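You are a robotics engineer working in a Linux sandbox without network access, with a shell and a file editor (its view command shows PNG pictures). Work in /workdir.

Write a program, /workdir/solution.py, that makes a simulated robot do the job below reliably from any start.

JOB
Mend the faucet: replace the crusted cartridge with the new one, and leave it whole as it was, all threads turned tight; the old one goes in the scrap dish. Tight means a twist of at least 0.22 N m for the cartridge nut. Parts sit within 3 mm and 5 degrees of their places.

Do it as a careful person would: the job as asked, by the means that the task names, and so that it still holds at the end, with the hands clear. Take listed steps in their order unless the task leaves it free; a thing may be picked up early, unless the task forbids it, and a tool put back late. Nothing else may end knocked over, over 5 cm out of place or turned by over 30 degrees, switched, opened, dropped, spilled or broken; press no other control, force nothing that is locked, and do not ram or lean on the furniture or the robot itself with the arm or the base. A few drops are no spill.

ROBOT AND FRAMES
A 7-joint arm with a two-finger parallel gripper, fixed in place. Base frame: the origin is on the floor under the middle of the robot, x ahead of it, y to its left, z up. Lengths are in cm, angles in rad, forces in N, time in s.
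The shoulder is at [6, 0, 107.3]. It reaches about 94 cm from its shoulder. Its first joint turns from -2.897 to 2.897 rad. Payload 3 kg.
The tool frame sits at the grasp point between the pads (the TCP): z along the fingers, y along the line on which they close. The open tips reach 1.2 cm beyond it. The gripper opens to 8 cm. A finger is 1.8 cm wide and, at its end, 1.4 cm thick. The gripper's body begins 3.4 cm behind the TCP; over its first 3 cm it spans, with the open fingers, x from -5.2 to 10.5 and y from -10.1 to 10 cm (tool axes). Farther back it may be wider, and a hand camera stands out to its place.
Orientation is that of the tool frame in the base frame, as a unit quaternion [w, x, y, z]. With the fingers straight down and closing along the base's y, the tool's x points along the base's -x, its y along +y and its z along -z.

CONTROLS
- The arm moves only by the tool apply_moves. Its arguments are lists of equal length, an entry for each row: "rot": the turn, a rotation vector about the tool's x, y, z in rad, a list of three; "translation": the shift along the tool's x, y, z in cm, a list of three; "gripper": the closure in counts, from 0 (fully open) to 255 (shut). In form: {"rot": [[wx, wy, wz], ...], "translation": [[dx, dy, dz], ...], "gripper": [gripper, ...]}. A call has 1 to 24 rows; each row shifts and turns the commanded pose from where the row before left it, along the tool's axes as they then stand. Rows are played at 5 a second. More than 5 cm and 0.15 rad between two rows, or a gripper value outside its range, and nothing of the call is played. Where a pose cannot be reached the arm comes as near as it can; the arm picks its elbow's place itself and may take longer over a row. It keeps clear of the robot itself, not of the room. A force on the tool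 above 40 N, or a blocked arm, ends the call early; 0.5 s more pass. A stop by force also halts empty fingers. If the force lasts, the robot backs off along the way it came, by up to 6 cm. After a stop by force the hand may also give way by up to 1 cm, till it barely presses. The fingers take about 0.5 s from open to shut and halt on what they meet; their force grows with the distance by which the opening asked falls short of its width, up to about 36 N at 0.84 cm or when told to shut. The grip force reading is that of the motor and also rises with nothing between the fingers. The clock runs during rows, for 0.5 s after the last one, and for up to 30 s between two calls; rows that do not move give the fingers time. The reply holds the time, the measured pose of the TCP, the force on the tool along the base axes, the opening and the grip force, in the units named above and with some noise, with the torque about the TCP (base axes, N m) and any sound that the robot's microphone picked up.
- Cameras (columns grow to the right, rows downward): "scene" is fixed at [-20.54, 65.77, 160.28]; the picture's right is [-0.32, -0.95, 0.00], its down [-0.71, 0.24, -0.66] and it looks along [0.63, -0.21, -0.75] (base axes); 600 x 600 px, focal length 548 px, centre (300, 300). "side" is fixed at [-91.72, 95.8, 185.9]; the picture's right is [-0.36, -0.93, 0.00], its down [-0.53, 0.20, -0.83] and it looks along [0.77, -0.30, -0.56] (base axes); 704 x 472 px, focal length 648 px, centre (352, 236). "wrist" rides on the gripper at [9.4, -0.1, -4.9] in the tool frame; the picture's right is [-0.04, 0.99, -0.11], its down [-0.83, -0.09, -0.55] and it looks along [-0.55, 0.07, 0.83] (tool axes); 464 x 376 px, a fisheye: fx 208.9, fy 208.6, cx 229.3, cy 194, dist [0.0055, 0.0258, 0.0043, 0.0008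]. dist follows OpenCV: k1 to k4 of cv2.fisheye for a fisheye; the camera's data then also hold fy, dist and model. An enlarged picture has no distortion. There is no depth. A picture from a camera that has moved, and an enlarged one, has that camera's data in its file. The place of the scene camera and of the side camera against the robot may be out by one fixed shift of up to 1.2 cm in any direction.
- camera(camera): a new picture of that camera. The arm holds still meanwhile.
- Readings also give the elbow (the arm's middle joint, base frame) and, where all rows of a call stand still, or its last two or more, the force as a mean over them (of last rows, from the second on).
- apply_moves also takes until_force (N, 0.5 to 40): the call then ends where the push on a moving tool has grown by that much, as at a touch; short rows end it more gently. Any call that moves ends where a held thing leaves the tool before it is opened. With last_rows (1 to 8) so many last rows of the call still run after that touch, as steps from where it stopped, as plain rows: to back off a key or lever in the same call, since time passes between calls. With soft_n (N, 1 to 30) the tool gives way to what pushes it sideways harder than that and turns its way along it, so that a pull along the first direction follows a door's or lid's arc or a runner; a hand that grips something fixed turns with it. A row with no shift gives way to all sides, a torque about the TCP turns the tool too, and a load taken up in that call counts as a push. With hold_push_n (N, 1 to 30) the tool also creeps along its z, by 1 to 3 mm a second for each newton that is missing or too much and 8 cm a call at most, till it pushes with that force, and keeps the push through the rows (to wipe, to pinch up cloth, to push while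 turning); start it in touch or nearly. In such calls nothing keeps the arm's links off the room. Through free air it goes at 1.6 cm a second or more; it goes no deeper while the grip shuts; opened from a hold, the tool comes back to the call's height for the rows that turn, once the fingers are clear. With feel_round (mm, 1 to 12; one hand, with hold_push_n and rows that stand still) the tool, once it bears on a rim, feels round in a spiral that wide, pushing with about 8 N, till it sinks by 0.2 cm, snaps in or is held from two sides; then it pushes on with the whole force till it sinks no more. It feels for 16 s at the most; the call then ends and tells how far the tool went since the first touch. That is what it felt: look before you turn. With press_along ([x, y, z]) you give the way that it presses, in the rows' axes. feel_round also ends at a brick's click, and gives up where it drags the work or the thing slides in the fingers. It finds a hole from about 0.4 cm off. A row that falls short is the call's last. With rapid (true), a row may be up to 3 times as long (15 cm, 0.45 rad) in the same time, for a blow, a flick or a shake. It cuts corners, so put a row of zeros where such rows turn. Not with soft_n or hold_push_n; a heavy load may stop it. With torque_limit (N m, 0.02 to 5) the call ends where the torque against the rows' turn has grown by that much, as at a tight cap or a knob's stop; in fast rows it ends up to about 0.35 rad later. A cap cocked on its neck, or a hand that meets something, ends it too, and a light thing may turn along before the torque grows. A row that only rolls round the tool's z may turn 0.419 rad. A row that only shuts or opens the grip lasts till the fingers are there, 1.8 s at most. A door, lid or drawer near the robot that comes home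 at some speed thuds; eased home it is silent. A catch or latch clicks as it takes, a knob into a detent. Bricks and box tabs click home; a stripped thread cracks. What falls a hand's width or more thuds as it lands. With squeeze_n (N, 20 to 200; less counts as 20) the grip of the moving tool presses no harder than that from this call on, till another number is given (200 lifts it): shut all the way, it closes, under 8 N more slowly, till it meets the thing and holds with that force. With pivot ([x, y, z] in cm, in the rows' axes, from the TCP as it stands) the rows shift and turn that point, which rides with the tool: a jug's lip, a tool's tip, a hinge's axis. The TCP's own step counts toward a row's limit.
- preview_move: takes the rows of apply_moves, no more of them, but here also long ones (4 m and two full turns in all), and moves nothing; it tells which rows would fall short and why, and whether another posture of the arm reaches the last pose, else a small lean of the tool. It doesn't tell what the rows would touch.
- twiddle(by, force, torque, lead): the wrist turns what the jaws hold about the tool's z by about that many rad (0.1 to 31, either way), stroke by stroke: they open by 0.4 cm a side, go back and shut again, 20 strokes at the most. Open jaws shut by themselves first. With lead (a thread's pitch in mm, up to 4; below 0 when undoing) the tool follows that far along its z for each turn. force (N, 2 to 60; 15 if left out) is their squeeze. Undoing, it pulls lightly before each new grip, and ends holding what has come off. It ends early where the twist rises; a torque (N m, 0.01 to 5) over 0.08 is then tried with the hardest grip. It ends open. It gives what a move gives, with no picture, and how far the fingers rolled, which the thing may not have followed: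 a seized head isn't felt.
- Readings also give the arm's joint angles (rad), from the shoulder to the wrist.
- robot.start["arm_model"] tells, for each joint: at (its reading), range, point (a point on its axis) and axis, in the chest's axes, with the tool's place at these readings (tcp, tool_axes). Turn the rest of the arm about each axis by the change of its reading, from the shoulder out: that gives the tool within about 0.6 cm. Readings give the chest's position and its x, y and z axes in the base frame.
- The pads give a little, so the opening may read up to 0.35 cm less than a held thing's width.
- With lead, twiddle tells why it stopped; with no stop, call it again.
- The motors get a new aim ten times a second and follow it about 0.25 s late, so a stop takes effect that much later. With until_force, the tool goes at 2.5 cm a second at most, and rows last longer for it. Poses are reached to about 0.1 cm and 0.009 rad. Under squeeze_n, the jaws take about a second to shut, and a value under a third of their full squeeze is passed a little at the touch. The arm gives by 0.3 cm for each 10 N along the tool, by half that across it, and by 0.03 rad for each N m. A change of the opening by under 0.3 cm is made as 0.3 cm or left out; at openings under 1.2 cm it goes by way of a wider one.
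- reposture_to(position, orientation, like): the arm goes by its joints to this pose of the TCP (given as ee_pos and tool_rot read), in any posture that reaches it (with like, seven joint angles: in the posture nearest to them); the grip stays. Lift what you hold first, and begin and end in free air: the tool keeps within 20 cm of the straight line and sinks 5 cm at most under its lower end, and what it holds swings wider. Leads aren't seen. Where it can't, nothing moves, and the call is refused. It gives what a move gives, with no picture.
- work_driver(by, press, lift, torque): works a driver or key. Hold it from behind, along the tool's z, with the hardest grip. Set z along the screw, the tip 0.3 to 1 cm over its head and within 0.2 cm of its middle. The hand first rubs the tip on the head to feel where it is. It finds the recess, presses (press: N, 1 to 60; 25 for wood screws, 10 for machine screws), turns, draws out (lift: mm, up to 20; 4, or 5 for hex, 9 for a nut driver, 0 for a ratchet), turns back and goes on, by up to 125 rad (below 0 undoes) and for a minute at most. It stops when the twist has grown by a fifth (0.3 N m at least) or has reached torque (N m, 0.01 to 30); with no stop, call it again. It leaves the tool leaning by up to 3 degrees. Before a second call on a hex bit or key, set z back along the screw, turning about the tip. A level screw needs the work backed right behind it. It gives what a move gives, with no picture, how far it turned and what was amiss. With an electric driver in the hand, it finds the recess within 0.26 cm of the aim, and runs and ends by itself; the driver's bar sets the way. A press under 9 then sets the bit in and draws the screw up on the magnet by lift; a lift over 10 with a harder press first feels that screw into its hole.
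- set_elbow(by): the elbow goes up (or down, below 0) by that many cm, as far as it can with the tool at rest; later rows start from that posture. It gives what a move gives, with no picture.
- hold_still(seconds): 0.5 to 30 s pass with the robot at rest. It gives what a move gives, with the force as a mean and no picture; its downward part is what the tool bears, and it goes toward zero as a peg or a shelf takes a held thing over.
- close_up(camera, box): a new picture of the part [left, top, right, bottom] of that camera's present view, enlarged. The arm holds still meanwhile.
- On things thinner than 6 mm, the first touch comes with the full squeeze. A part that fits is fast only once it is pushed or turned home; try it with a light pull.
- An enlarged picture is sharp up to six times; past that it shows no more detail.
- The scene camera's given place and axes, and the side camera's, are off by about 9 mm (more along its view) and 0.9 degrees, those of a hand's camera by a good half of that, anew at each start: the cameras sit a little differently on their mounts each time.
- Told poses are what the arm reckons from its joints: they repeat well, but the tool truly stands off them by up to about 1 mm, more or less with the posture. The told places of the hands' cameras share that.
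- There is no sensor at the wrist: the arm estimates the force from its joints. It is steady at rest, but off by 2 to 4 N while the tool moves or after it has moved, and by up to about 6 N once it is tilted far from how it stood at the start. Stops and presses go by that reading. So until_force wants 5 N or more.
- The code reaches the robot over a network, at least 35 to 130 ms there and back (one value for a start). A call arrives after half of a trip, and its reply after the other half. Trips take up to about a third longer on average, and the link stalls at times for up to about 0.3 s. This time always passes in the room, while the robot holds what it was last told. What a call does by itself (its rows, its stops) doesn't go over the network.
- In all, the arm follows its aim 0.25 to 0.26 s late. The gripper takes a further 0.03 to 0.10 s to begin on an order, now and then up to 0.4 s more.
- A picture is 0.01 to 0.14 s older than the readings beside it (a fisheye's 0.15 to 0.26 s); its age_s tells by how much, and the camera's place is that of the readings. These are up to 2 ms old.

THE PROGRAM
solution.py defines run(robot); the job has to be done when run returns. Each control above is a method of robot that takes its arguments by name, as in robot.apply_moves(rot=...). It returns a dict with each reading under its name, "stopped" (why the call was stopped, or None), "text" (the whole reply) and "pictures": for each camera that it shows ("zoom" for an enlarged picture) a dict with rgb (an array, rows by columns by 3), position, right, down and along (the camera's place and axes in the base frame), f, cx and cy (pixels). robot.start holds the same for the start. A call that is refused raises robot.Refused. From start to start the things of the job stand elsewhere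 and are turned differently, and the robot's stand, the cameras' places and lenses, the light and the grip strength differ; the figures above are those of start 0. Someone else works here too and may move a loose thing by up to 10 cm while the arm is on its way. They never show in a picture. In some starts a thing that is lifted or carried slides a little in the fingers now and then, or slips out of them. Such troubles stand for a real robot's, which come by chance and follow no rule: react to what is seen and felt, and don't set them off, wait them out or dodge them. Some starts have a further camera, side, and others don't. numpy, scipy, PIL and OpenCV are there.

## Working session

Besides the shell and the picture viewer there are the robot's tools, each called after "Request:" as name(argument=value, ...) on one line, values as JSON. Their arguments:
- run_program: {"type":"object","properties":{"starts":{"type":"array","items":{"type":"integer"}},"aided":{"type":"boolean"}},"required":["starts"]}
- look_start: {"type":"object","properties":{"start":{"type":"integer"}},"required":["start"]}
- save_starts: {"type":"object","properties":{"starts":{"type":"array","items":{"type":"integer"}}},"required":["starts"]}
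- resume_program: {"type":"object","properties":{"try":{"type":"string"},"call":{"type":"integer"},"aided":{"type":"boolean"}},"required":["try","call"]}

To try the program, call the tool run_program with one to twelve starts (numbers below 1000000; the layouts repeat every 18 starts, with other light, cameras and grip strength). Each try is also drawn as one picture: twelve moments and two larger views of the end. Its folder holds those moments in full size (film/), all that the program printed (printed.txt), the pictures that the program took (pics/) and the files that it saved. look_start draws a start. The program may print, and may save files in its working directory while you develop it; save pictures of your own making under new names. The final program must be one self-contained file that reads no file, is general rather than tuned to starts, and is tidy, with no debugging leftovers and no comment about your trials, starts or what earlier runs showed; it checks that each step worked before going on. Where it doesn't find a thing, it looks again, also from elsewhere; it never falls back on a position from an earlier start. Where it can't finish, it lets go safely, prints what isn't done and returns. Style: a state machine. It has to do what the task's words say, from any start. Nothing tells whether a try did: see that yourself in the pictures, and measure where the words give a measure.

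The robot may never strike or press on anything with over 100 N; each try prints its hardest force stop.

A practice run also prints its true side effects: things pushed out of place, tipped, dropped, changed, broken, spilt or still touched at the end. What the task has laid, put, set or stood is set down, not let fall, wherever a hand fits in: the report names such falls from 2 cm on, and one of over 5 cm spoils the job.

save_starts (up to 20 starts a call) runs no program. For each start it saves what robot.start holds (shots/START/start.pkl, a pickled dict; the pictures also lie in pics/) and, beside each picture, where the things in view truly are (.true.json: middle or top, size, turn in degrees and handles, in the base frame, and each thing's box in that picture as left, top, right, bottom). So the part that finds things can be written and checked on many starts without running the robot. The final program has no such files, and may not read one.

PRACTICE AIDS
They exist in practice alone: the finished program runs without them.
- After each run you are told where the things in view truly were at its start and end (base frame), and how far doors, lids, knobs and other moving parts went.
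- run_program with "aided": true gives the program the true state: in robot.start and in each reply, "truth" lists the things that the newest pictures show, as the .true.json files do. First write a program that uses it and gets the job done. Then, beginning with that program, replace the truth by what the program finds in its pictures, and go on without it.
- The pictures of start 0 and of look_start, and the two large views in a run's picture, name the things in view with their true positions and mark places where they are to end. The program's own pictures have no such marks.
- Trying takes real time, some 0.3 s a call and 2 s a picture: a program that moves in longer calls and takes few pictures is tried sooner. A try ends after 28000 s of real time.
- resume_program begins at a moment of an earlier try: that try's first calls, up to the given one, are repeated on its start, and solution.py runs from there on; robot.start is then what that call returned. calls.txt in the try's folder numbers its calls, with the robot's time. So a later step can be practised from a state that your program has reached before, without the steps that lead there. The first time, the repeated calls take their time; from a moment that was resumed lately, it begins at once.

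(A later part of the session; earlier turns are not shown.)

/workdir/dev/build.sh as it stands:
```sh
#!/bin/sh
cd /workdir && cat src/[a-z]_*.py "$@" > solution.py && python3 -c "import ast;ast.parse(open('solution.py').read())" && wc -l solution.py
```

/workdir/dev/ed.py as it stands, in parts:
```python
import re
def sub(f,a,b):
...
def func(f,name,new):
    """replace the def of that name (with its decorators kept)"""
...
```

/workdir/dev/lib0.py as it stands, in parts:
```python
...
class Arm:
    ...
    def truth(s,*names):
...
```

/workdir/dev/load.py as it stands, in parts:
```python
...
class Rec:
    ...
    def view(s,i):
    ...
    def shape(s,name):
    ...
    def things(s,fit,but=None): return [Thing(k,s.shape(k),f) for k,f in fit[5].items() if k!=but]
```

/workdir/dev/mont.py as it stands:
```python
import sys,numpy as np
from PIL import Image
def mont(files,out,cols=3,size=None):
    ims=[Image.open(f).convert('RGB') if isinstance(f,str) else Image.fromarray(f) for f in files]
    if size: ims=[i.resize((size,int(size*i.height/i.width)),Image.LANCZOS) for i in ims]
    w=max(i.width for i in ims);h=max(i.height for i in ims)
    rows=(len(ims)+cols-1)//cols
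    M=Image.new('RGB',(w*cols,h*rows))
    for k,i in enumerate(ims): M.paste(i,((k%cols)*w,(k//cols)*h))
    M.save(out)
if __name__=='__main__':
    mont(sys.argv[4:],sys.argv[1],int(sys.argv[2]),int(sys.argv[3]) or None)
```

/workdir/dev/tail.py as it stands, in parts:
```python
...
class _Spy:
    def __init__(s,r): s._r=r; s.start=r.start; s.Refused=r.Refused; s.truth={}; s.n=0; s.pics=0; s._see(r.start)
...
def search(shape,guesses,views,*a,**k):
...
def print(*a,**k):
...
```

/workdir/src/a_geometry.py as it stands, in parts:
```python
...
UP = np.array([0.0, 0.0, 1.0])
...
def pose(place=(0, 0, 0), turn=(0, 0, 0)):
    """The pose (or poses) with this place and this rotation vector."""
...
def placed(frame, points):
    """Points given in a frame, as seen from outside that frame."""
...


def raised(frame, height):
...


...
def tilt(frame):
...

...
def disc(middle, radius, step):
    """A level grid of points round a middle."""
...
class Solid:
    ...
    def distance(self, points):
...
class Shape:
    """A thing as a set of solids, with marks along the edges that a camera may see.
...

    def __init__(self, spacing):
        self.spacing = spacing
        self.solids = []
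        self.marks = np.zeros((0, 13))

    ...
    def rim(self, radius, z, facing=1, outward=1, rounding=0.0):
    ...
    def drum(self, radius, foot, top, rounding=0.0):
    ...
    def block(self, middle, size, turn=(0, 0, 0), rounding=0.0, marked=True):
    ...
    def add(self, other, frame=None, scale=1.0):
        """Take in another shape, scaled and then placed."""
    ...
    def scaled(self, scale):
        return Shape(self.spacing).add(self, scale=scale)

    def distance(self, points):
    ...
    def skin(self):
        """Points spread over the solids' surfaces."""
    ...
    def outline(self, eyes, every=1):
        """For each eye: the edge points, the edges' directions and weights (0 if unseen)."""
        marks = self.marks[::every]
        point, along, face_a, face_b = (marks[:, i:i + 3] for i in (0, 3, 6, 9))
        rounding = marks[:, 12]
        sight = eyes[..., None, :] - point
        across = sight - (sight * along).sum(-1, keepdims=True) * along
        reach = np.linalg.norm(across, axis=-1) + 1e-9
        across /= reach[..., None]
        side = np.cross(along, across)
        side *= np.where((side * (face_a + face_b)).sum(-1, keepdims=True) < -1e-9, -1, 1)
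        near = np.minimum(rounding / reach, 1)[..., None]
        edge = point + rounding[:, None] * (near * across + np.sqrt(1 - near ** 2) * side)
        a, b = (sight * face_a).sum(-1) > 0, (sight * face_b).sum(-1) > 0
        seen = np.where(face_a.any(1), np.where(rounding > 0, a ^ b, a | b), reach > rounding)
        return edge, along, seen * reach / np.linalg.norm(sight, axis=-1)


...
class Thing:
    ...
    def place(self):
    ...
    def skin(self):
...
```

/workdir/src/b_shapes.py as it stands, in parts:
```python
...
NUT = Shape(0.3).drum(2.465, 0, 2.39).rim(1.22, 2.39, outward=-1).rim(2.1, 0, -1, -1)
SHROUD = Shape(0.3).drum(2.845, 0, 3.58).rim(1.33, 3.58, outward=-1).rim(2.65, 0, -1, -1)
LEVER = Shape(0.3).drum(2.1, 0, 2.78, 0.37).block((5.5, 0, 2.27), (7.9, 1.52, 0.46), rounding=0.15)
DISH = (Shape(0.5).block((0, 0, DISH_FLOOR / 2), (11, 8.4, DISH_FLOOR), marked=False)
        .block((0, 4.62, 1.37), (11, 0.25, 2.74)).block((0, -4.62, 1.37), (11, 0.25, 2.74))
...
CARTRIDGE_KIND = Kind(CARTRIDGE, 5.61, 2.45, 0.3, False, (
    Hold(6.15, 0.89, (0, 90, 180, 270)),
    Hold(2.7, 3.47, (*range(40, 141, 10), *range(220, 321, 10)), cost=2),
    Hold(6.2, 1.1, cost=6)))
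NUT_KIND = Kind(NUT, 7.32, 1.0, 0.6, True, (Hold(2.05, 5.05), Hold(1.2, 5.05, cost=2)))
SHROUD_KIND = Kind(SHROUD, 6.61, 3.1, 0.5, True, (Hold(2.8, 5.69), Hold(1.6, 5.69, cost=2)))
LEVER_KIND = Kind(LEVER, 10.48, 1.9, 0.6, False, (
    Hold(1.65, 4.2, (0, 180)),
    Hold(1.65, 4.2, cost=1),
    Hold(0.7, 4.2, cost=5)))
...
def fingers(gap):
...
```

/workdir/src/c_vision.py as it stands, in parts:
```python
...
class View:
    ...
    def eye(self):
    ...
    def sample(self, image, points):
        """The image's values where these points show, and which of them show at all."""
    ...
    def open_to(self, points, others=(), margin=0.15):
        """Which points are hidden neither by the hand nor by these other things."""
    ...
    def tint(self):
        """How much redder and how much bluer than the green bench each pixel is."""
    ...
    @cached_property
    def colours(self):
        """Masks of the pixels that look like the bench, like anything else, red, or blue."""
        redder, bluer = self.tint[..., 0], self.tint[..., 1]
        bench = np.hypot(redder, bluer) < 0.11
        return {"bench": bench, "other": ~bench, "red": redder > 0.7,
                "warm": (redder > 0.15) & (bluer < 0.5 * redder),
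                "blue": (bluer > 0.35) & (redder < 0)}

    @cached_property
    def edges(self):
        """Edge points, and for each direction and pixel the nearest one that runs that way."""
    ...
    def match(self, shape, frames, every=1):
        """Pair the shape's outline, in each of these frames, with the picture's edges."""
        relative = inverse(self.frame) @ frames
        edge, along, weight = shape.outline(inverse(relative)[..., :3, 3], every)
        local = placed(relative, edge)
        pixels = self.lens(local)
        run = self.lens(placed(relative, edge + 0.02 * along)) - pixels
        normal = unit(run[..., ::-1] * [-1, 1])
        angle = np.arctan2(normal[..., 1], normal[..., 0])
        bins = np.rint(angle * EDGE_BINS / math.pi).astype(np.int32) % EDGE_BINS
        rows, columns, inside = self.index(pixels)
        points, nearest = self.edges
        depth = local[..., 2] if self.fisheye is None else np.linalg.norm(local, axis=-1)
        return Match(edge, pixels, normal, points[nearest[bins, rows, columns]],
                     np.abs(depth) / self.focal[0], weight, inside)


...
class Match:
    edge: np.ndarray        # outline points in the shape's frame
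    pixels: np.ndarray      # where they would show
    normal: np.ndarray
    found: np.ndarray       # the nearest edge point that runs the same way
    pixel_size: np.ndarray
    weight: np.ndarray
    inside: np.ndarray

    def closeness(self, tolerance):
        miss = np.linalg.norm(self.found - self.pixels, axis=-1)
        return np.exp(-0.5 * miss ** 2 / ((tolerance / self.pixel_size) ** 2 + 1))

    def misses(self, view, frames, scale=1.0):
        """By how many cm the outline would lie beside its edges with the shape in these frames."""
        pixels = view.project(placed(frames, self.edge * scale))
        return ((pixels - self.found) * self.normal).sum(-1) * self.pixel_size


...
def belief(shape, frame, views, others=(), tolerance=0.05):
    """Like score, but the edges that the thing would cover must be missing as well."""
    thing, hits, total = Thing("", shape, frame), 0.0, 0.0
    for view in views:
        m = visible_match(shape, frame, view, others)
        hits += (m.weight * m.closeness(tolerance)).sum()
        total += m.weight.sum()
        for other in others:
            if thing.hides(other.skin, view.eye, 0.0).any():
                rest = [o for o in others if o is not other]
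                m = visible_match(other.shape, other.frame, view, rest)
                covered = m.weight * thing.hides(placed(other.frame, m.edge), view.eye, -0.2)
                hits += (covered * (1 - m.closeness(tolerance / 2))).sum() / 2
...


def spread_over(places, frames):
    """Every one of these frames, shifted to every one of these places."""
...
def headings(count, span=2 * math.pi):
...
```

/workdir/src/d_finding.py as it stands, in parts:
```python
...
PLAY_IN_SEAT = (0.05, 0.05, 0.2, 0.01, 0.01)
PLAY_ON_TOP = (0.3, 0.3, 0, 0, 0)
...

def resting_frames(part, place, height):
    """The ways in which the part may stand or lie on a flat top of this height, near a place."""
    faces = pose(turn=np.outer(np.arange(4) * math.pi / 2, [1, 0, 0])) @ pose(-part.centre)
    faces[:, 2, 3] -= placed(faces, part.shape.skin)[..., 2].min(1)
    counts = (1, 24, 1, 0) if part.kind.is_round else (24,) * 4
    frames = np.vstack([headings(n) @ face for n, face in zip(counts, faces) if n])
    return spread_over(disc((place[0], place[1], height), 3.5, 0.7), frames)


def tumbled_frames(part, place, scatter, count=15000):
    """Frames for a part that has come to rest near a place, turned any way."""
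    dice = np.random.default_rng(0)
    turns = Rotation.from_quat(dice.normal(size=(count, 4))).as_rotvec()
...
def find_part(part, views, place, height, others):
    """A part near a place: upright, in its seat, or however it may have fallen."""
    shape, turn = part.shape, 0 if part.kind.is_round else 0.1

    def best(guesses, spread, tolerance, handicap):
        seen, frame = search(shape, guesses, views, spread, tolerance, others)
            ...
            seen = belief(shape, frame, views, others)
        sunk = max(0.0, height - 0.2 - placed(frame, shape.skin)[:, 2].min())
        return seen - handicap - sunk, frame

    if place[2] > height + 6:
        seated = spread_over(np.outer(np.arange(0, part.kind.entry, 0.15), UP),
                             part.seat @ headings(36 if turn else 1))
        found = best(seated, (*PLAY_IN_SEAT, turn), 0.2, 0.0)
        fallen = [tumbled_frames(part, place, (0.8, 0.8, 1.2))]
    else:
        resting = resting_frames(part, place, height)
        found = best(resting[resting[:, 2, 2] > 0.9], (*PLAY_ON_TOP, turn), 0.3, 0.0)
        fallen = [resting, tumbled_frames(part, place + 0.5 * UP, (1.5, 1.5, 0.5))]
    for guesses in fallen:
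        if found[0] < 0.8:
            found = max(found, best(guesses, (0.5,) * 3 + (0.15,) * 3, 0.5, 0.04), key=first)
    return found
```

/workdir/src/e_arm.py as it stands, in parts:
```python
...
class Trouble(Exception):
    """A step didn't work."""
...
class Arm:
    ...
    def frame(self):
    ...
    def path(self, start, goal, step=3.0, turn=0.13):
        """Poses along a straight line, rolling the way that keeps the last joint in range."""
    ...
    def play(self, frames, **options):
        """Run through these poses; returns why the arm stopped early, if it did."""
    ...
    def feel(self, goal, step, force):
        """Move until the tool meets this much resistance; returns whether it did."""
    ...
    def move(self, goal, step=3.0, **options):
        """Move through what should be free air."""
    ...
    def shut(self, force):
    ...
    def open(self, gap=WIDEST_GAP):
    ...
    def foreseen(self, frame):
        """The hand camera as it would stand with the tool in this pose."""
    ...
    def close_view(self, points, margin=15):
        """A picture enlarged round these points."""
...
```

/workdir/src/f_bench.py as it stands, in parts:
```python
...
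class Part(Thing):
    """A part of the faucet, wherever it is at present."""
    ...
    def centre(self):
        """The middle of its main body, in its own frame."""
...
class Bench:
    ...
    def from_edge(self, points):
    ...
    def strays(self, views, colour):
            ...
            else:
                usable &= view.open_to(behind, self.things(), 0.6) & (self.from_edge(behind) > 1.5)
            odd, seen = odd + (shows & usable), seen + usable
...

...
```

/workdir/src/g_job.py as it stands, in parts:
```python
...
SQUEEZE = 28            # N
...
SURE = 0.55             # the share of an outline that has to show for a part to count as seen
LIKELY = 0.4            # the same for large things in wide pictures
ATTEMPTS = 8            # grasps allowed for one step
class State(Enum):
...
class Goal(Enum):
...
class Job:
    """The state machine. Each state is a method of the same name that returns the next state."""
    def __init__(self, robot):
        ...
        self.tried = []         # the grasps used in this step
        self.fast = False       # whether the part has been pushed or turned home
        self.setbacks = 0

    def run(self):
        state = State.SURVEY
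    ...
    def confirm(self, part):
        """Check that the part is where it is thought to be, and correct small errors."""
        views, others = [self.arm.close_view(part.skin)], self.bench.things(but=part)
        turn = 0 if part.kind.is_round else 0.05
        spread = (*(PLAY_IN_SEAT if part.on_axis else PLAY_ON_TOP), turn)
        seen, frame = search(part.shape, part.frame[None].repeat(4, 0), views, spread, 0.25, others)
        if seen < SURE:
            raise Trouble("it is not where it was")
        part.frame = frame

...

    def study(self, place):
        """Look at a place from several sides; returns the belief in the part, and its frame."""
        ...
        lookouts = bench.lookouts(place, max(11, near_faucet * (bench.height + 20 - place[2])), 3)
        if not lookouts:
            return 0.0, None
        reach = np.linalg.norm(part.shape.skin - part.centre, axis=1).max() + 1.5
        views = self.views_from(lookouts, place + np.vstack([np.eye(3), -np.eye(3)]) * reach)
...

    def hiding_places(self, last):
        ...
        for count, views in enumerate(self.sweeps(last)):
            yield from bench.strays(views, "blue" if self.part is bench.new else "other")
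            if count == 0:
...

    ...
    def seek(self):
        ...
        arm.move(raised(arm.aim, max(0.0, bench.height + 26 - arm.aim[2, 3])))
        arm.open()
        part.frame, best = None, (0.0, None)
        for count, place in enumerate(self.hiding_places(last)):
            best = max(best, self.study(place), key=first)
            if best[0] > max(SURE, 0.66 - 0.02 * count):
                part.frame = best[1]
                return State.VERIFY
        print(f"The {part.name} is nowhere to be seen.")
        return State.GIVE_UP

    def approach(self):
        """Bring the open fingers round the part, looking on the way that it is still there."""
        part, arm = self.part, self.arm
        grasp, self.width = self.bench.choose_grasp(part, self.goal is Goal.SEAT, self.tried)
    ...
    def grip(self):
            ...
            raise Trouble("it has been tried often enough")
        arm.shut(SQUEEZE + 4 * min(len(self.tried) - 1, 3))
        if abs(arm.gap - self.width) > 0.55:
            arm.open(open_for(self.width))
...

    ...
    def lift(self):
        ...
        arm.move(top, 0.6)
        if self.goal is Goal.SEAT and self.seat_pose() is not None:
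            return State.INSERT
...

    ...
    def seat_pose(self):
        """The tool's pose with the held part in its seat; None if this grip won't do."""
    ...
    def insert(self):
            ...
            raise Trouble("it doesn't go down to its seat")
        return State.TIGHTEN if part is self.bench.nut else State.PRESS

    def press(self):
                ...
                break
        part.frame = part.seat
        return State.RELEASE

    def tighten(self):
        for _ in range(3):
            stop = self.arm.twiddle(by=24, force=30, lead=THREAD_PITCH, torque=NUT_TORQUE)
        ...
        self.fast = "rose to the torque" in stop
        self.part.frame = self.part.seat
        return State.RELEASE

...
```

View /workdir/dev/a.png

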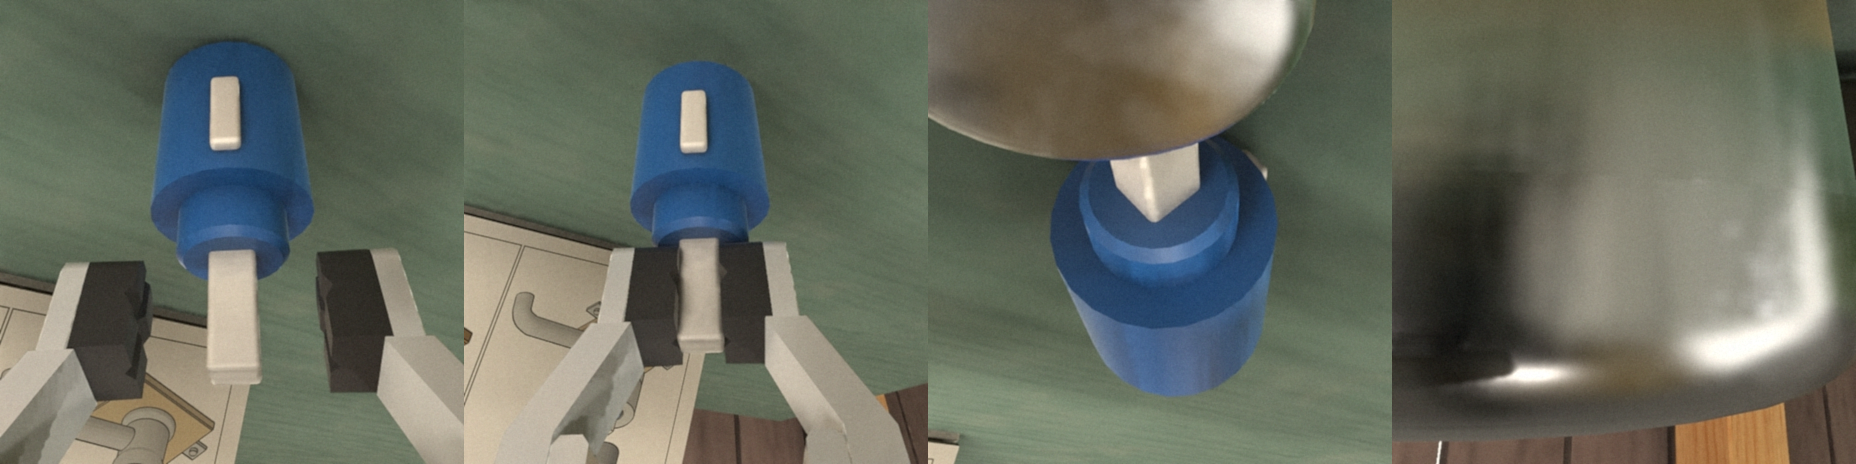

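```bash
cd /workdir && cat > /tmp/e.py <<'E'
exec(open('/workdir/dev/ed.py').read())
# mirror faces
sub('a','''    def __init__(self, spacing):
        self.spacing = spacing
''','''    def __init__(self, spacing, chrome=False):
        self.spacing, self.chrome = spacing, chrome
''')
sub('a','return Shape(self.spacing).add(self, scale=scale)','return Shape(self.spacing, self.chrome).add(self, scale=scale)')
sub('a','''"""For each eye: the edge points, the edges' directions and weights (0 if unseen)."""''','''"""For each eye: the edge points, their directions, normals and weights (0 if unseen)."""''')
sub('a','''        return edge, along, seen * reach / np.linalg.norm(sight, axis=-1)
''','''        outward = np.where(rounding[:, None] > 0, side, face_a + face_b)
        return edge, along, outward, seen * reach / np.linalg.norm(sight, axis=-1)
''')
sub('b','''SHROUD = Shape(0.3).drum(2.845, 0, 3.58).rim(1.33, 3.58, outward=-1).rim(2.65, 0, -1, -1)
LEVER = Shape(0.3).drum(2.1, 0, 2.78, 0.37).block((5.5, 0, 2.27), (7.9, 1.52, 0.46), rounding=0.15)
''','''SHROUD = (Shape(0.3, chrome=True).drum(2.845, 0, 3.58)
          .rim(1.33, 3.58, outward=-1).rim(2.65, 0, -1, -1))
LEVER = (Shape(0.3, chrome=True).drum(2.1, 0, 2.78, 0.37)
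         .block((5.5, 0, 2.27), (7.9, 1.52, 0.46), rounding=0.15))
LEVER_DROOP = 0.14      # how far the lever's arm slopes down when it lies on its side
''')
sub('c','edge, along, weight = shape.outline(','edge, along, outward, weight = shape.outline(')
sub('c','return Match(edge, pixels,','return Match(edge, outward, pixels,')
sub('c','''    pixels: np.ndarray      # where they would show
''','''    outward: np.ndarray     # the shape's normals there
    pixels: np.ndarray      # where the points would show
''')
sub('c','''    """Like score, but the edges that the thing would cover must be missing as well."""
''','''    """Like score, but the edges that the thing would cover must be missing as well.

    Chrome that mirrors the bench can't be told from it, so edges missing there count less.
    """
''')
sub('c','''        hits += (m.weight * m.closeness(tolerance)).sum()
        total += m.weight.sum()
''','''        hit = m.weight * m.closeness(tolerance)
        faint = (shape.chrome & (m.outward @ frame[2, :3] < 0.25)
                 & view.sample(view.colours["bench"], placed(frame, m.edge))[0])
        hits += hit.sum()
        total += (m.weight - 0.6 * faint * (m.weight - hit)).sum()
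''')
func('c','colours','''
    def colours(self):
        """Masks of the pixels that look like the bench, stand out from it, are red, or blue."""
        redder, bluer = self.tint[..., 0], self.tint[..., 1]
        bench = np.hypot(redder, bluer) < 0.11
        grey = np.log(cv2.GaussianBlur(self.rgb.mean(2), (0, 0), 1.0) + 10)
        contrast = cv2.morphologyEx(grey, cv2.MORPH_GRADIENT, np.ones((5, 5), np.uint8))
        return {"bench": bench, "other": ~bench, "odd": ~bench | (contrast > 0.25),
                "red": redder > 0.7, "blue": (bluer > 0.35) & (redder < 0)}
''')
sub('g','"blue" if self.part is bench.new else "other"','"blue" if self.part is bench.new else "odd"')
sub('f','view.open_to(behind, self.things(), 0.6) & (self.from_edge(behind) > 1.5)','view.open_to(behind, self.things(), 1.0) & (self.from_edge(behind) > 2)')
func('d','resting_frames','''
def resting_frames(part, place, height):
    """For each face of the part, the frames in which it may lie on it near this place."""
    counts = (1, 24, 1) if part.kind.is_round else (24,) * 4
    for quarter, count in enumerate(counts):
        droop = LEVER_DROOP if part.kind is LEVER_KIND and quarter % 2 else 0
        face = (pose(turn=(0, droop, 0)) @ pose(turn=(quarter * math.pi / 2, 0, 0))
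                @ pose(-part.centre))
        sides = part.shape.solids[0].half[0]
        face[2, 3] += sides if quarter % 2 else -placed(face, part.shape.skin)[:, 2].min()
        yield spread_over(disc((*place[:2], height), 4.2, 0.7), headings(count) @ face)
''')
sub('d','''    if place[2] > height + 6:
        seated = spread_over(np.outer(np.arange(0, part.kind.entry, 0.15), UP),
                             part.seat @ headings(36 if turn else 1))
        found = best(seated, (*PLAY_IN_SEAT, turn), 0.2, 0.0)
        fallen = [tumbled_frames(part, place, (0.8, 0.8, 1.2))]
    else:
        resting = resting_frames(part, place, height)
        found = best(resting[resting[:, 2, 2] > 0.9], (*PLAY_ON_TOP, turn), 0.3, 0.0)
        fallen = [resting, tumbled_frames(part, place + 0.5 * UP, (1.5, 1.5, 0.5))]
    for guesses in fallen:
        if found[0] < 0.8:
            found = max(found, best(guesses, (0.5,) * 3 + (0.15,) * 3, 0.5, 0.04), key=first)
    return found
''','''    if place[2] > height + 6:
        seated = spread_over(np.outer(np.arange(0, part.kind.entry, 0.15), UP),
                             part.seat @ headings(36 if turn else 1))
        found = [best(seated, (*PLAY_IN_SEAT, turn), 0.2, 0.0)]
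        tumbled = tumbled_frames(part, place, (0.8, 0.8, 1.2))
    else:
        found = [best(frames, (0.3, 0.3, 0.06, 0.005, 0.005, 0.1), 0.3, 0.0)
                 for frames in resting_frames(part, place, height)]
        tumbled = tumbled_frames(part, place + 0.5 * UP, (1.5, 1.5, 0.5))
    if max(found, key=first)[0] < 0.78:
        leaning = np.repeat([frame for _, frame in found], 16, axis=0)
        found += [best(guesses, (0.5,) * 3 + (0.15,) * 3, 0.5, 0.06)
                  for guesses in (leaning, tumbled)]
    return max(found, key=first)
''')
sub('g','''        if not lookouts:
            return 0.0, None
''','''        if len(lookouts) < 2:
            return 0.0, None
''')
sub('g','''        views, others = [self.arm.close_view(part.skin)], self.bench.things(but=part)
''','''        arm, others = self.arm, self.bench.things(but=part)
        if arm.foreseen(arm.frame).open_to(part.skin, others).mean() < 0.3:
            return
        views = [arm.close_view(part.skin)]
''')
# gentle closing, clinging
sub('g','''        arm.shut(SQUEEZE + 4 * min(len(self.tried) - 1, 3))
''','''        arm.open(self.width + 0.45)
        arm.shut(SQUEEZE + 2 * min(len(self.tried) - 1, 3))
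''')
sub('g','''        arm.open()
        self.confirm(part)
        return State.VERIFY
''','''        arm.open()
        self.clings = False
        try:
            self.confirm(part)
        except Trouble:
            if not self.on_a_finger():
                raise
            arm.open(self.width + 0.45)
            arm.shut(SQUEEZE)
            arm.holding = self.clings = True
            raise Trouble("it clings to a finger") from None
        return State.VERIFY
''')
sub('g','''    def study(self, place):''','''    def on_a_finger(self):
        """Whether the part has gone along with one of the opened fingers."""
        part, arm = self.part, self.arm
        sides = pose(np.outer((-0.5, 0.5), (0, arm.gap - self.width, 0)))
        guesses = (arm.frame @ sides @ self.in_hand).repeat(8, 0)
        views = [arm.close_view(placed(guesses, part.shape.skin).reshape(-1, 3))]
        return search(part.shape, guesses, views, (0.3,) * 3 + (0.06,) * 3, 0.3)[0] > SURE

    def study(self, place):''')
sub('g','''        self.setbacks = 0

    def run''','''        self.clings = False     # whether it has to be stripped off a finger, on its seat
        self.setbacks = 0

    def run''')
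sub('g','if self.goal is Goal.SEAT and self.seat_pose() is not None:','if (self.goal is Goal.SEAT or self.clings) and self.seat_pose() is not None:')
sub('g','''        return State.TIGHTEN if part is self.bench.nut else State.PRESS
''','''        part.frame = part.seat
        if self.goal is not Goal.SEAT:
            return State.RELEASE
        return State.TIGHTEN if part is self.bench.nut else State.PRESS
''')
sub('g','''                break
        part.frame = part.seat
''','''                break
''')
sub('g','''        self.part.frame = self.part.seat
''','')
sub('g','''        self.fast = False
        if len''','''        self.fast = self.clings = False
        if len''')
E
python3 /tmp/e.py && dev/build.sh dev/tail.py && cat > dev/t6.py <<'E'
exec(open('/workdir/dev/load.py').read())
K={'lever':LEVER_KIND,'shroud':SHROUD_KIND,'cartridge nut':NUT_KIND}
for run,lim in (('025_start1',9),('025_start0',9),('024_start1',9)):
    r=Rec(run); seen=[]
    for f in r.fits:
        if f[1]=='best' and f[3] not in seen and len(seen)<lim and len(f[3])>1:
            seen.append(f[3]); B=f[5]['faucet body']; p=Part(f[2],K.get(f[2],CARTRIDGE_KIND),B,r.size); V=[r.view(i) for i in f[3]]
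            A=sum(np.eye(3)-np.outer(v.frame[:3,2],v.frame[:3,2]) for v in V); place=np.linalg.solve(A,sum((np.eye(3)-np.outer(v.frame[:3,2],v.frame[:3,2]))@v.eye for v in V))
            t=time.time(); b,F=find_part(p,V,place,B[2,3],r.things(f)); T=[x for k,x in V[-1].truth.items() if f[2] in k][0]
            print(run,f[2],place.round(1),'b=%.2f'%b,placed(F,p.centre[None])[0].round(1),round(math.degrees(tilt(F))),'TRUE',T['centre'],T['tilt'],'%.0fs'%(time.time()-t)); r.c.clear()
E
timeout 550 python3 dev/t6.py
```

```text
1744 solution.py
025_start1 lever [48.9 16.9 76.4] b=0.73 [48.3 19.2 75.3] 180 TRUE [46.5, 16.0, 75.1] 180 7s
025_start1 lever [43.6 42.1 75.9] b=0.21 [40.5 39.6 75.3] 0 TRUE [46.5, 16.0, 75.1] 180 7s
025_start1 lever [41.6 48.4 75. ] b=0.24 [40.  51.8 75.1] 180 TRUE [46.5, 16.0, 75.1] 180 7s
025_start1 lever [59.1 11.3 83. ] b=0.32 [58.4  9.  82. ] 175 TRUE [46.5, 16.0, 75.1] 180 4s
025_start1 lever [55.3  4.9 75.1] b=0.49 [57.   9.7 75. ] 180 TRUE [46.5, 16.0, 75.1] 180 7s
025_start1 lever [58.  43.9 76.8] b=0.57 [56.8 44.6 75.9] 90 TRUE [53.8, 42.6, 75.3] 90 7s
025_start1 lever [59.2 11.4 83.1] b=0.39 [58.6  9.  82.2] 169 TRUE [53.8, 42.6, 75.3] 90 4s
025_start1 lever [55.3  4.9 75.2] b=0.39 [57.2  8.2 75.2] 0 TRUE [53.8, 42.6, 75.3] 90 7s
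025_start1 lever [59.8  4.  72.4] b=0.37 [60.6  4.5 75.9] 90 TRUE [53.8, 42.6, 75.3] 90 7s
025_start0 new cartridge [30.7 68.2 75. ] b=0.80 [33.5 68.9 75.8] 0 TRUE [33.5, 69.1, 77.1] 0 5s
025_start0 shroud [60.5 39.8 74.1] b=0.93 [58.6 40.8 75.7] 0 TRUE [58.6, 40.8, 75.6] 0 3s
025_start0 shroud [59.5 32.9 73.9] b=0.92 [57.5 34.4 75.7] 0 TRUE [57.5, 34.4, 75.6] 0 3s
024_start1 cartridge nut [59.5 27.5 71.7] b=0.43 [60.  31.1 76.2] 90 TRUE [79.4, 35.1, 74.9] 0 6s
024_start1 crusted cartridge [59.1 11.3 80.8] b=0.67 [57.5  9.  81.2] 1 TRUE [57.4, 9.1, 82.6] 1 4s
024_start1 crusted cartridge [55.3  5.  75.1] b=0.52 [56.7  9.  76.9] 1 TRUE [57.4, 9.1, 82.6] 1 9s
024_start1 new cartridge [45.6 23.5 76.1] b=0.85 [45.3 21.8 75.7] 0 TRUE [45.3, 21.9, 77.1] 0 5s
024_start1 shroud [ 56.7 -27.2  74.5] b=0.88 [ 55.8 -28.1  75.6] 0 TRUE [55.8, -28.2, 75.5] 0 3s
```

```bash
cd /workdir && cat > /tmp/e.py <<'E'
exec(open('/workdir/dev/ed.py').read())
sub('d','''        sunk = max(0.0, height - 0.2 - placed(frame, shape.skin)[:, 2].min())
        return seen - handicap - sunk, frame

    if place[2] > height + 6:
''','''        skin = placed(frame, shape.skin)
        gaps = [skin[:, 2].min() - height]
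        if not on_faucet:
            gaps += [other.distance(skin).min() / 2 for other in others]
        return seen - handicap + min(0.0, min(gaps) + 0.2), frame

    if on_faucet:
''')
sub('d','''    shape, turn = part.shape, 0 if part.kind.is_round else 0.1
''','''    shape, turn = part.shape, 0 if part.kind.is_round else 0.1
    on_faucet = place[2] > height + 6
''')
sub('g','max(SURE, 0.66 - 0.02 * count)','max(0.5, 0.62 - 0.04 * count)')
sub('g','''        if seen < SURE:
            raise Trouble("it is not where it was")''','''        if seen < (SURE if part.on_axis else LIKELY):
            raise Trouble("it is not where it was")''')
sub('g','''# the same for large things in wide pictures''','''# the same where nothing could be mistaken for it''')
sub('g','''from None
        return State.VERIFY
''','''from None
        return State.VERIFY if tilt(part.frame) < 0.1 else State.SEEK
''')
E
python3 /tmp/e.py && dev/build.sh dev/tail.py
```

```text
1748 solution.py
```

Request:
run_program(starts=[1,4,9,14,3,5,6,7], aided=true)

```text
start 1: the program ran to its end; ended at 657 s after 313 calls; force stops 0; side effects: none; picture: runs/032_start1/film.png
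truly, at the start (base frame, cm): new cartridge middle [45.3, 21.9, 77.1], turned -180.0 degrees; faucet shroud middle [57.5, 9.1, 82.0], turned -97.0 degrees; faucet lever middle [57.0, 5.5, 85.4], turned -97.0 degrees; faucet scrap top [45.3, -12.7, 74.1], turned -76.0 degrees; scrap dish middle [45.3, -12.7, 75.1], turned -76.0 degrees; leaflet middle [80.6, 8.5, 86.8], turned -100.0 degrees
truly, at the end (base frame, cm): new cartridge middle [57.4, 9.1, 82.6], turned -97.0 degrees; faucet shroud middle [57.5, 9.1, 82.0], turned -77.0 degrees; faucet lever middle [57.1, 5.5, 85.4], turned -97.0 degrees; crusted cartridge middle [45.4, -12.6, 77.5], turned -69.0 degrees; faucet scrap top [45.3, -12.7, 74.1], turned -76.0 degrees; leaflet middle [80.6, 8.5, 86.8], turned -100.0 degrees; scrap dish middle [45.3, -12.7, 75.1], turned -76.0 degrees
lift (new cartridge): it slipped out of the fingers
The faucet is mended.
calls 313 pics 52 real 478

start 4: the program ran to its end; ended at 774 s after 366 calls; force stops 1, the hardest at 40 N; side effects: none; picture: runs/032_start4/film.png
truly, at the start (base frame, cm): new cartridge middle [9.5, 64.8, 76.5], turned 90.0 degrees; faucet shroud middle [20.8, 52.5, 81.3], turned -36.0 degrees; faucet lever middle [23.6, 50.5, 84.5], turned -36.0 degrees; faucet scrap top [33.2, 29.5, 73.7], turned -47.0 degrees; scrap dish middle [33.2, 29.5, 74.7], turned -47.0 degrees
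truly, at the end (base frame, cm): new cartridge middle [20.7, 52.4, 81.8], turned -39.0 degrees; faucet shroud middle [20.8, 52.5, 81.3], turned 79.0 degrees; faucet lever middle [23.7, 50.5, 84.6], turned -35.0 degrees; crusted cartridge middle [33.3, 29.6, 76.9], turned 10.0 degrees; faucet scrap top [33.2, 29.5, 73.7], turned -47.0 degrees; leaflet middle [41.5, 63.3, 86.6], turned -19.0 degrees; scrap dish middle [33.2, 29.5, 74.7], turned -47.0 degrees
release (shroud): it clings to a finger
release (shroud): it is not where it was
approach (cartridge nut): it is not where it was
The faucet is mended.
calls 366 pics 63 real 577

start 9: the program ran to its end; ended at 807 s after 426 calls; force stops 1, the hardest at 40 N; side effects: none; picture: runs/032_start9/film.png
truly, at the start (base frame, cm): new cartridge middle [24.9, 79.1, 77.5], turned -1.0 degrees; faucet shroud middle [34.7, 62.3, 82.5], turned -41.0 degrees; faucet lever middle [37.4, 59.9, 85.8], turned -41.0 degrees; faucet scrap top [63.8, 50.0, 74.5], turned -72.0 degrees
truly, at the end (base frame, cm): new cartridge middle [34.6, 62.1, 83.0], turned -39.0 degrees; faucet shroud middle [34.7, 62.3, 82.5], turned -22.0 degrees; faucet lever middle [37.4, 59.9, 85.8], turned -41.0 degrees; crusted cartridge middle [63.9, 50.2, 77.9], turned 80.0 degrees; faucet scrap top [63.8, 50.0, 74.5], turned -72.0 degrees; leaflet middle [48.9, 91.2, 88.1], turned -37.0 degrees; scrap dish middle [63.8, 50.0, 75.6], turned -72.0 degrees
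scrap (crusted cartridge): it slipped out of the fingers
insert (new cartridge): it slipped out of the fingers
The faucet is mended.
calls 426 pics 71 real 553

start 14: the program ran to its end; ended at 921 s after 367 calls; force stops 0; side effects: none; picture: runs/032_start14/film.png
truly, at the start (base frame, cm): new cartridge middle [59.1, 72.5, 77.4], turned -70.0 degrees; faucet shroud middle [58.1, 33.6, 82.2], turned -82.0 degrees; faucet lever middle [58.6, 30.0, 85.6], turned -82.0 degrees; faucet scrap top [57.1, 7.2, 74.4], turned -106.0 degrees; scrap dish middle [57.1, 7.2, 75.5], turned -106.0 degrees
truly, at the end (base frame, cm): new cartridge middle [58.0, 33.5, 82.8], turned -81.0 degrees; faucet shroud middle [58.1, 33.6, 82.2], turned -62.0 degrees; faucet lever middle [58.7, 30.0, 85.6], turned -81.0 degrees; crusted cartridge middle [57.1, 7.2, 77.7], turned -30.0 degrees; faucet scrap top [57.1, 7.2, 74.4], turned -106.0 degrees; leaflet middle [85.5, 45.3, 87.6], turned -69.0 degrees; scrap dish middle [57.1, 7.2, 75.5], turned -106.0 degrees
unscrew (cartridge nut): it doesn't come off its thread
unscrew (cartridge nut): it doesn't come off its thread
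The faucet is mended.
calls 367 pics 57 real 658

start 3: the program ran to its end; ended at 865 s after 435 calls; force stops 3, the hardest at 53 N; side effects: none; picture: runs/032_start3/film.png
truly, at the start (base frame, cm): new cartridge middle [18.2, 78.4, 77.6], turned -160.0 degrees; faucet shroud middle [30.4, 71.5, 82.4], turned -41.0 degrees; faucet lever middle [33.0, 69.2, 85.6], turned -41.0 degrees; faucet scrap top [46.6, 47.6, 74.8], turned -25.0 degrees; scrap dish middle [46.6, 47.6, 75.8], turned -25.0 degrees
truly, at the end (base frame, cm): new cartridge middle [30.3, 71.5, 82.9], turned -40.0 degrees; faucet shroud middle [30.4, 71.5, 82.4], turned -21.0 degrees; faucet lever middle [33.0, 69.2, 85.6], turned -41.0 degrees; crusted cartridge middle [46.6, 47.7, 78.0], turned 10.0 degrees; faucet scrap top [46.6, 47.6, 74.8], turned -25.0 degrees; leaflet middle [60.5, 86.7, 88.2], turned -56.0 degrees; scrap dish middle [46.6, 47.6, 75.8], turned -25.0 degrees
release (lever): it clings to a finger
release (lever): it clings to a finger
release (lever): it clings to a finger
release (lever): it clings to a finger
release (lever): it clings to a finger
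lift (lever): it slipped out of the fingers
The faucet is mended.
calls 435 pics 71 real 668

start 5: the program ran to its end; ended at 650 s after 284 calls; force stops 0; side effects: none; picture: runs/032_start5/film.png
truly, at the start (base frame, cm): new cartridge middle [14.8, 79.1, 77.9], turned -84.0 degrees; faucet shroud middle [37.1, 64.0, 82.8], turned -51.0 degrees; faucet lever middle [39.4, 61.2, 86.1], turned -51.0 degrees; faucet scrap top [50.2, 39.8, 74.9], turned 0.0 degrees
truly, at the end (base frame, cm): new cartridge middle [37.1, 63.9, 83.3], turned -51.0 degrees; faucet shroud middle [37.1, 64.0, 82.8], turned -54.0 degrees; faucet lever middle [39.4, 61.2, 86.1], turned -51.0 degrees; crusted cartridge middle [50.3, 39.9, 78.3], turned -10.0 degrees; faucet scrap top [50.2, 39.8, 74.9], turned 0.0 degrees; leaflet middle [61.6, 67.5, 88.6], turned -44.0 degrees; scrap dish middle [50.2, 39.8, 76.0], turned 0.0 degrees
The faucet is mended.
calls 284 pics 44 real 486

start 6: the program ran to its end; ended at 592 s after 276 calls; force stops 0; side effects: none; picture: runs/032_start6/film.png
truly, at the start (base frame, cm): new cartridge middle [14.6, 71.7, 77.5], turned 7.0 degrees; faucet shroud middle [26.6, 61.0, 82.4], turned -37.0 degrees; faucet lever middle [29.4, 58.8, 85.7], turned -37.0 degrees; faucet scrap top [39.8, 35.2, 74.6], turned -49.0 degrees; leaflet middle [41.5, 77.3, 87.3], turned -39.0 degrees; scrap dish middle [39.8, 35.2, 75.7], turned -49.0 degrees
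truly, at the end (base frame, cm): new cartridge middle [26.6, 60.9, 82.9], turned -37.0 degrees; faucet shroud middle [26.6, 61.0, 82.4], turned 23.0 degrees; faucet lever middle [29.5, 58.9, 85.7], turned -37.0 degrees; crusted cartridge middle [40.0, 35.5, 77.9], turned 10.0 degrees; faucet scrap top [39.8, 35.2, 74.6], turned -49.0 degrees; leaflet middle [41.5, 77.3, 87.3], turned -39.0 degrees; scrap dish middle [39.8, 35.2, 75.7], turned -49.0 degrees
The faucet is mended.
calls 276 pics 44 real 444

start 7: the program ran to its end; ended at 672 s after 307 calls; force stops 0; side effects: none; picture: runs/032_start7/film.png
truly, at the start (base frame, cm): new cartridge middle [10.5, 51.1, 76.6], turned 115.0 degrees; faucet shroud middle [26.0, 54.0, 81.4], turned -49.0 degrees; faucet lever middle [28.3, 51.4, 84.6], turned -49.0 degrees; faucet scrap top [45.2, 33.5, 73.8], turned -93.0 degrees
truly, at the end (base frame, cm): new cartridge middle [25.9, 53.9, 81.9], turned -48.0 degrees; faucet shroud middle [26.0, 54.0, 81.4], turned -49.0 degrees; faucet lever middle [28.3, 51.4, 84.6], turned -49.0 degrees; crusted cartridge middle [45.3, 33.6, 77.0], turned -10.0 degrees; faucet scrap top [45.2, 33.5, 73.8], turned -93.0 degrees; leaflet middle [38.1, 76.4, 86.4], turned -55.0 degrees; scrap dish middle [45.2, 33.5, 74.9], turned -93.0 degrees
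The faucet is mended.
calls 307 pics 47 real 507
```

```bash
cd /workdir; c(){ sed -e 's/ j3=[^ ]* bias=[^ ]*//; s/apply_m //; s/^ *//; s/the force on the tool //' | cut -c1-150; }; grep -B9 -A26 -m1 "clings" runs/032_start3/log.txt | c; echo ....; grep -E "twiddle" runs/032_start14/log.txt | sed -e 's/ j3=[^ ]* bias=[^ ]*//; s/^ *//' | cut -c1-230
```

```text
58 t=96.2 n=20 {'until_force': 6} p=[27.81, 54.2, 75.8] F=[0.3, -0.8, 2.0] gap=3.96 j7=-2.251   stopped in row 16: changed by as much as was ask
RELEASE n=58 lever (27.80,54.21,74.12) y19.9 t0.3 TRUE (27.81,54.30,74.4) y20.0 t1
59 t=97.3 n=2  p=[27.81, 54.2, 75.77] F=[0.8, -1.1, 1.0] gap=6.34 j7=-2.251   
60 t=98.9 n=5  p=[27.79, 54.15, 80.43] F=[0.4, 0.4, -0.4] gap=6.34 j7=-2.253   
61 t=100.1 n=2  p=[27.83, 54.15, 80.51] F=[1.0, 1.4, -0.9] gap=7.95 j7=-2.264   
search<confirm pic13 b=0.07 (28.03,55.00,74.12) y18.9 t0.3 n=4 0.2s TRUE (27.11,56.10,79.1) y20.0 t1
search<on_a_finger pic14 b=0.92 (27.04,56.04,78.99) y21.1 t1.9 n=16 0.2s TRUE (27.11,56.10,79.1) y20.0 t1
66 t=104.4 n=2  p=[27.82, 54.15, 80.48] F=[1.4, 1.0, 0.5] gap=4.46 j7=-2.262   
67 t=105.8 n=3 {'squeeze_n': 28} p=[27.82, 54.14, 80.46] F=[1.4, 1.1, 1.1] gap=3.96 j7=-2.262   
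!! Trouble('it clings to a finger')
LIFT n=67 lever (27.80,54.21,74.12) y19.9 t0.3 TRUE (27.81,54.20,79.0) y20.0 t1
68 t=107.0 n=3  p=[27.83, 54.12, 82.08] F=[2.3, -0.6, -1.1] gap=3.96 j7=-2.264   
INSERT n=68 lever (27.80,54.16,78.84) y19.9 t0.3 TRUE (27.81,54.20,80.6) y20.0 t1
69 t=108.8 n=6  p=[27.89, 54.09, 90.42] F=[1.1, -0.8, -0.5] gap=3.96 j7=-2.279   
70 t=111.2 n=9  p=[30.52, 71.44, 90.5] F=[0.6, 0.1, -1.7] gap=3.96 j7=-1.206   
71 t=112.0 n=1  p=[30.27, 71.53, 90.46] F=[1.2, -1.6, -1.1] gap=3.96 j7=-1.196   
72 t=113.4 n=4 {'until_force': 10} p=[30.34, 71.49, 88.48] F=[1.8, 1.3, 1.7] gap=3.96 j7=-1.196   
search<inspect_grip pic15 b=0.67 (30.35,71.53,86.86) y-41.3 t0.3 n=4 0.1s TRUE (30.36,71.50,87.1) y-41.0 t1
search<inspect_grip pic15 b=0.68 (30.36,71.51,86.90) y-41.3 t0.4 n=16 0.1s TRUE (30.36,71.50,87.1) y-41.0 t1
75 t=115.8 n=2 {'until_force': 6} p=[30.34, 71.51, 87.94] F=[1.5, 0.1, 0.0] gap=3.96 j7=-1.204   
76 t=116.6 n=1  p=[30.34, 71.41, 87.8] F=[0.2, -0.8, -0.2] gap=3.96 j7=-1.203   
77 t=117.4 n=1  p=[30.33, 71.55, 87.91] F=[1.6, 0.0, -0.3] gap=3.96 j7=-1.199   
78 t=118.2 n=1  p=[30.42, 71.44, 87.92] F=[1.3, 1.7, 0.1] gap=3.96 j7=-1.208   
79 t=122.3 n=19 {'until_force': 6} p=[30.39, 71.5, 85.75] F=[-0.1, -0.6, 0.0] gap=3.96 j7=-1.218   stopped in row 18: changed by as much as was ask
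RELEASE n=79 lever (30.35,71.52,84.06) y-40.8 t0.0 TRUE (30.42,71.55,84.4) y-40.0 t0
80 t=123.1 n=2  p=[29.88, 70.9, 85.75] F=[1.7, 0.8, 0.1] gap=5.45 j7=-1.208   stopped in row 1: passed its limit at 46 N (the 
81 t=124.7 n=5  p=[29.84, 70.89, 90.38] F=[0.9, 0.6, -0.5] gap=6.44 j7=-1.204   
82 t=125.9 n=2  p=[29.85, 70.88, 90.33] F=[0.9, 0.5, -0.4] gap=7.99 j7=-1.206   
search<confirm pic16 b=0.27 (30.47,71.65,84.72) y-38.4 t0.7 n=4 0.2s TRUE (31.12,72.45,89.1) y-40.0 t0
search<on_a_finger pic17 b=0.73 (31.15,72.45,88.82) y-39.8 t1.5 n=16 0.2s TRUE (31.12,72.45,89.1) y-40.0 t0
87 t=130.4 n=2  p=[29.84, 70.88, 90.35] F=[0.4, 0.4, -1.4] gap=4.39 j7=-1.206   
88 t=131.8 n=3 {'squeeze_n': 28} p=[29.84, 70.88, 90.33] F=[0.3, -0.1, -0.7] gap=3.96 j7=-1.206   
!! Trouble('it clings to a finger')
LIFT n=88 lever (30.35,71.52,84.06) y-40.8 t0.0 TRUE (29.82,70.95,89.0) y-40.0 t0
89 t=134.6 n=11  p=[29.82, 70.92, 92.09] F=[1.9, 0.1, -0.4] gap=3.96 j7=-1.204   
INSERT n=89 lever (29.87,70.92,88.71) y-40.6 t0.5 TRUE (29.82,70.95,90.7) y-40.0 t0
....
93 twiddle t=216.4 n=0 {'by': -28, 'lead': -1.5, 'force': 30} p=[58.11, 33.58, 83.49] F=[1.3, 0.8, 0.3] gap=7.25 j7=-3.485  -16.232 
94 twiddle t=265.9 n=0 {'by': -28, 'lead': -1.5, 'force': 30} p=[58.09, 33.51, 83.7] F=[1.3, 0.0, -0.2] gap=7.19 j7=-0.71  -4.259 it turns too hard, or the strokes slip, at about 1.15 N m
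95 twiddle t=281.6 n=0 {'by': -28, 'lead': -1.5, 'force': 50, 'torque': 1.0} p=[58.07, 33.47, 83.77] F=[0.7, 1.0, -0.9] gap=7.28 j7=-0.712  -1.012 the twist at the wrist rose to the torque asked for
123 twiddle t=387.1 n=0 {'by': -28, 'lead': -1.5, 'force': 30} p=[58.08, 33.46, 84.43] F=[1.5, 0.7, 0.1] gap=7.22 j7=-3.531  -13.631 
124 twiddle t=434.6 n=0 {'by': -28, 'lead': -1.5, 'force': 30} p=[61.75, 32.91, 84.41] F=[1.5, 1.2, 0.9] gap=0.0 j7=-1.845  -2.845 the grip shut on nothing
125 twiddle t=436.7 n=0 {'by': -28, 'lead': -1.5, 'force': 50, 'torque': 1.0} p=[61.75, 32.91, 84.41] F=[1.5, 1.3, 0.9] gap=0.0 j7=-1.845   the jaws are shut, and hold nothing
151 twiddle t=486.6 n=0 {'by': -28, 'lead': -1.5, 'force': 30} p=[58.17, 33.72, 84.21] F=[0.9, 0.6, -1.3] gap=4.9 j7=-3.513  -3.142 it has come off its thread and is still held
303 twiddle t=802.7 n=0 {'by': 24, 'force': 30, 'lead': 1.5, 'torque': 0.38} p=[58.1, 33.6, 83.28] F=[1.7, -1.0, -0.9] gap=7.25 j7=2.07  18.326 
304 twiddle t=826.2 n=0 {'by': 24, 'force': 30, 'lead': 1.5, 'torque': 0.38} p=[58.09, 33.55, 83.3] F=[1.8, 1.1, -0.8] gap=7.16 j7=-0.803  0.716 the twist at the wrist rose to the torque asked for
```

```bash
cd /workdir && cat > dev/x1.py <<'E'

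_T0=_t.time()+900
_grip=Job.grip
def _g(s):
    part,arm,robot=s.part,s.arm,s.robot
    if part is s.bench.nut: return State.END
    if getattr(part,'done',0): return _grip(s)
    part.done=1
    rng=np.random.default_rng(int(_t.time()*1000)%100000); out=open('exp.txt','a')
    def z():
        r=robot.camera(camera='wrist'); return [t['foot_top_z'][0] for t in r['truth'] if part.name in t['name']][0]
    base=arm.aim; z0=z(); w=s.width
    for i in range(24):
        force=int(rng.choice([20,32])); dz=float(rng.choice([-.7,0,.6])); yaw=float(rng.choice([0,.13,.26,.39])); lean=float(rng.choice([0,.1]))
        T=raised(base,dz)@pose(turn=(0,0,yaw))@pose(turn=(0,lean,0))
        try:
            arm.move(T,.4); arm.sounds=''; arm.open(w+.45); arm.shut(force); g=arm.reading['finger_gap']; s1=arm.sounds
            arm.move(raised(T,1.4),.2); g2=arm.reading['finger_gap']; s2=arm.sounds
            arm.open(w+.35); stuck=z()>z0+.8; how=''
            if stuck:
                for name in ('roll','rock','shear','pull','roll','pull','pull'):
                    how+=name+','; arm.feel(T,.3,8); A=arm.aim; arm.closure=round(255*(1-(w+.9)/8)); arm.play([A]*2)
                    if name=='roll': arm.play([A@pose(turn=(0,0,a)) for a in (.1,.2,.1,0,-.1,-.2,-.1,0)])
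                    if name=='rock': arm.play([A@pose(turn=(0,a,0)) for a in (.07,.14,.07,0,-.07,-.14,-.07,0)])
                    if name=='shear': arm.feel(raised(A,-1.2),.15,30)
                    if name=='pull': arm.open(w+2)
                    how+=('!' if arm.reading['stopped'] else '')
                    arm.open(w+.35); arm.play(arm.path(arm.aim,raised(T,1.4),.2))
                    if z()<z0+.8: how+='FREE'; break
            print(part.name,force,dz,yaw,lean,round(g-w,2),round(g2-g,2),s1 or '-',s2 or '-',int(stuck),how,file=out,flush=True)
            if stuck and 'FREE' not in how: return State.END
            arm.open(w+1.2); arm.move(base,.4)
            if 'snap' not in arm.sounds:
                arm.open(w+.45); arm.shut(24); arm.feel(raised(base,-1.4),.2,27); arm.move(base,.4); arm.open(w+1.2)
        except Trouble as e:
            print('#',e,file=out,flush=True); return State.END
    return _grip(s)
Job.grip=_g
E
dev/build.sh dev/tail.py dev/x1.py
```

```text
1786 solution.py
```

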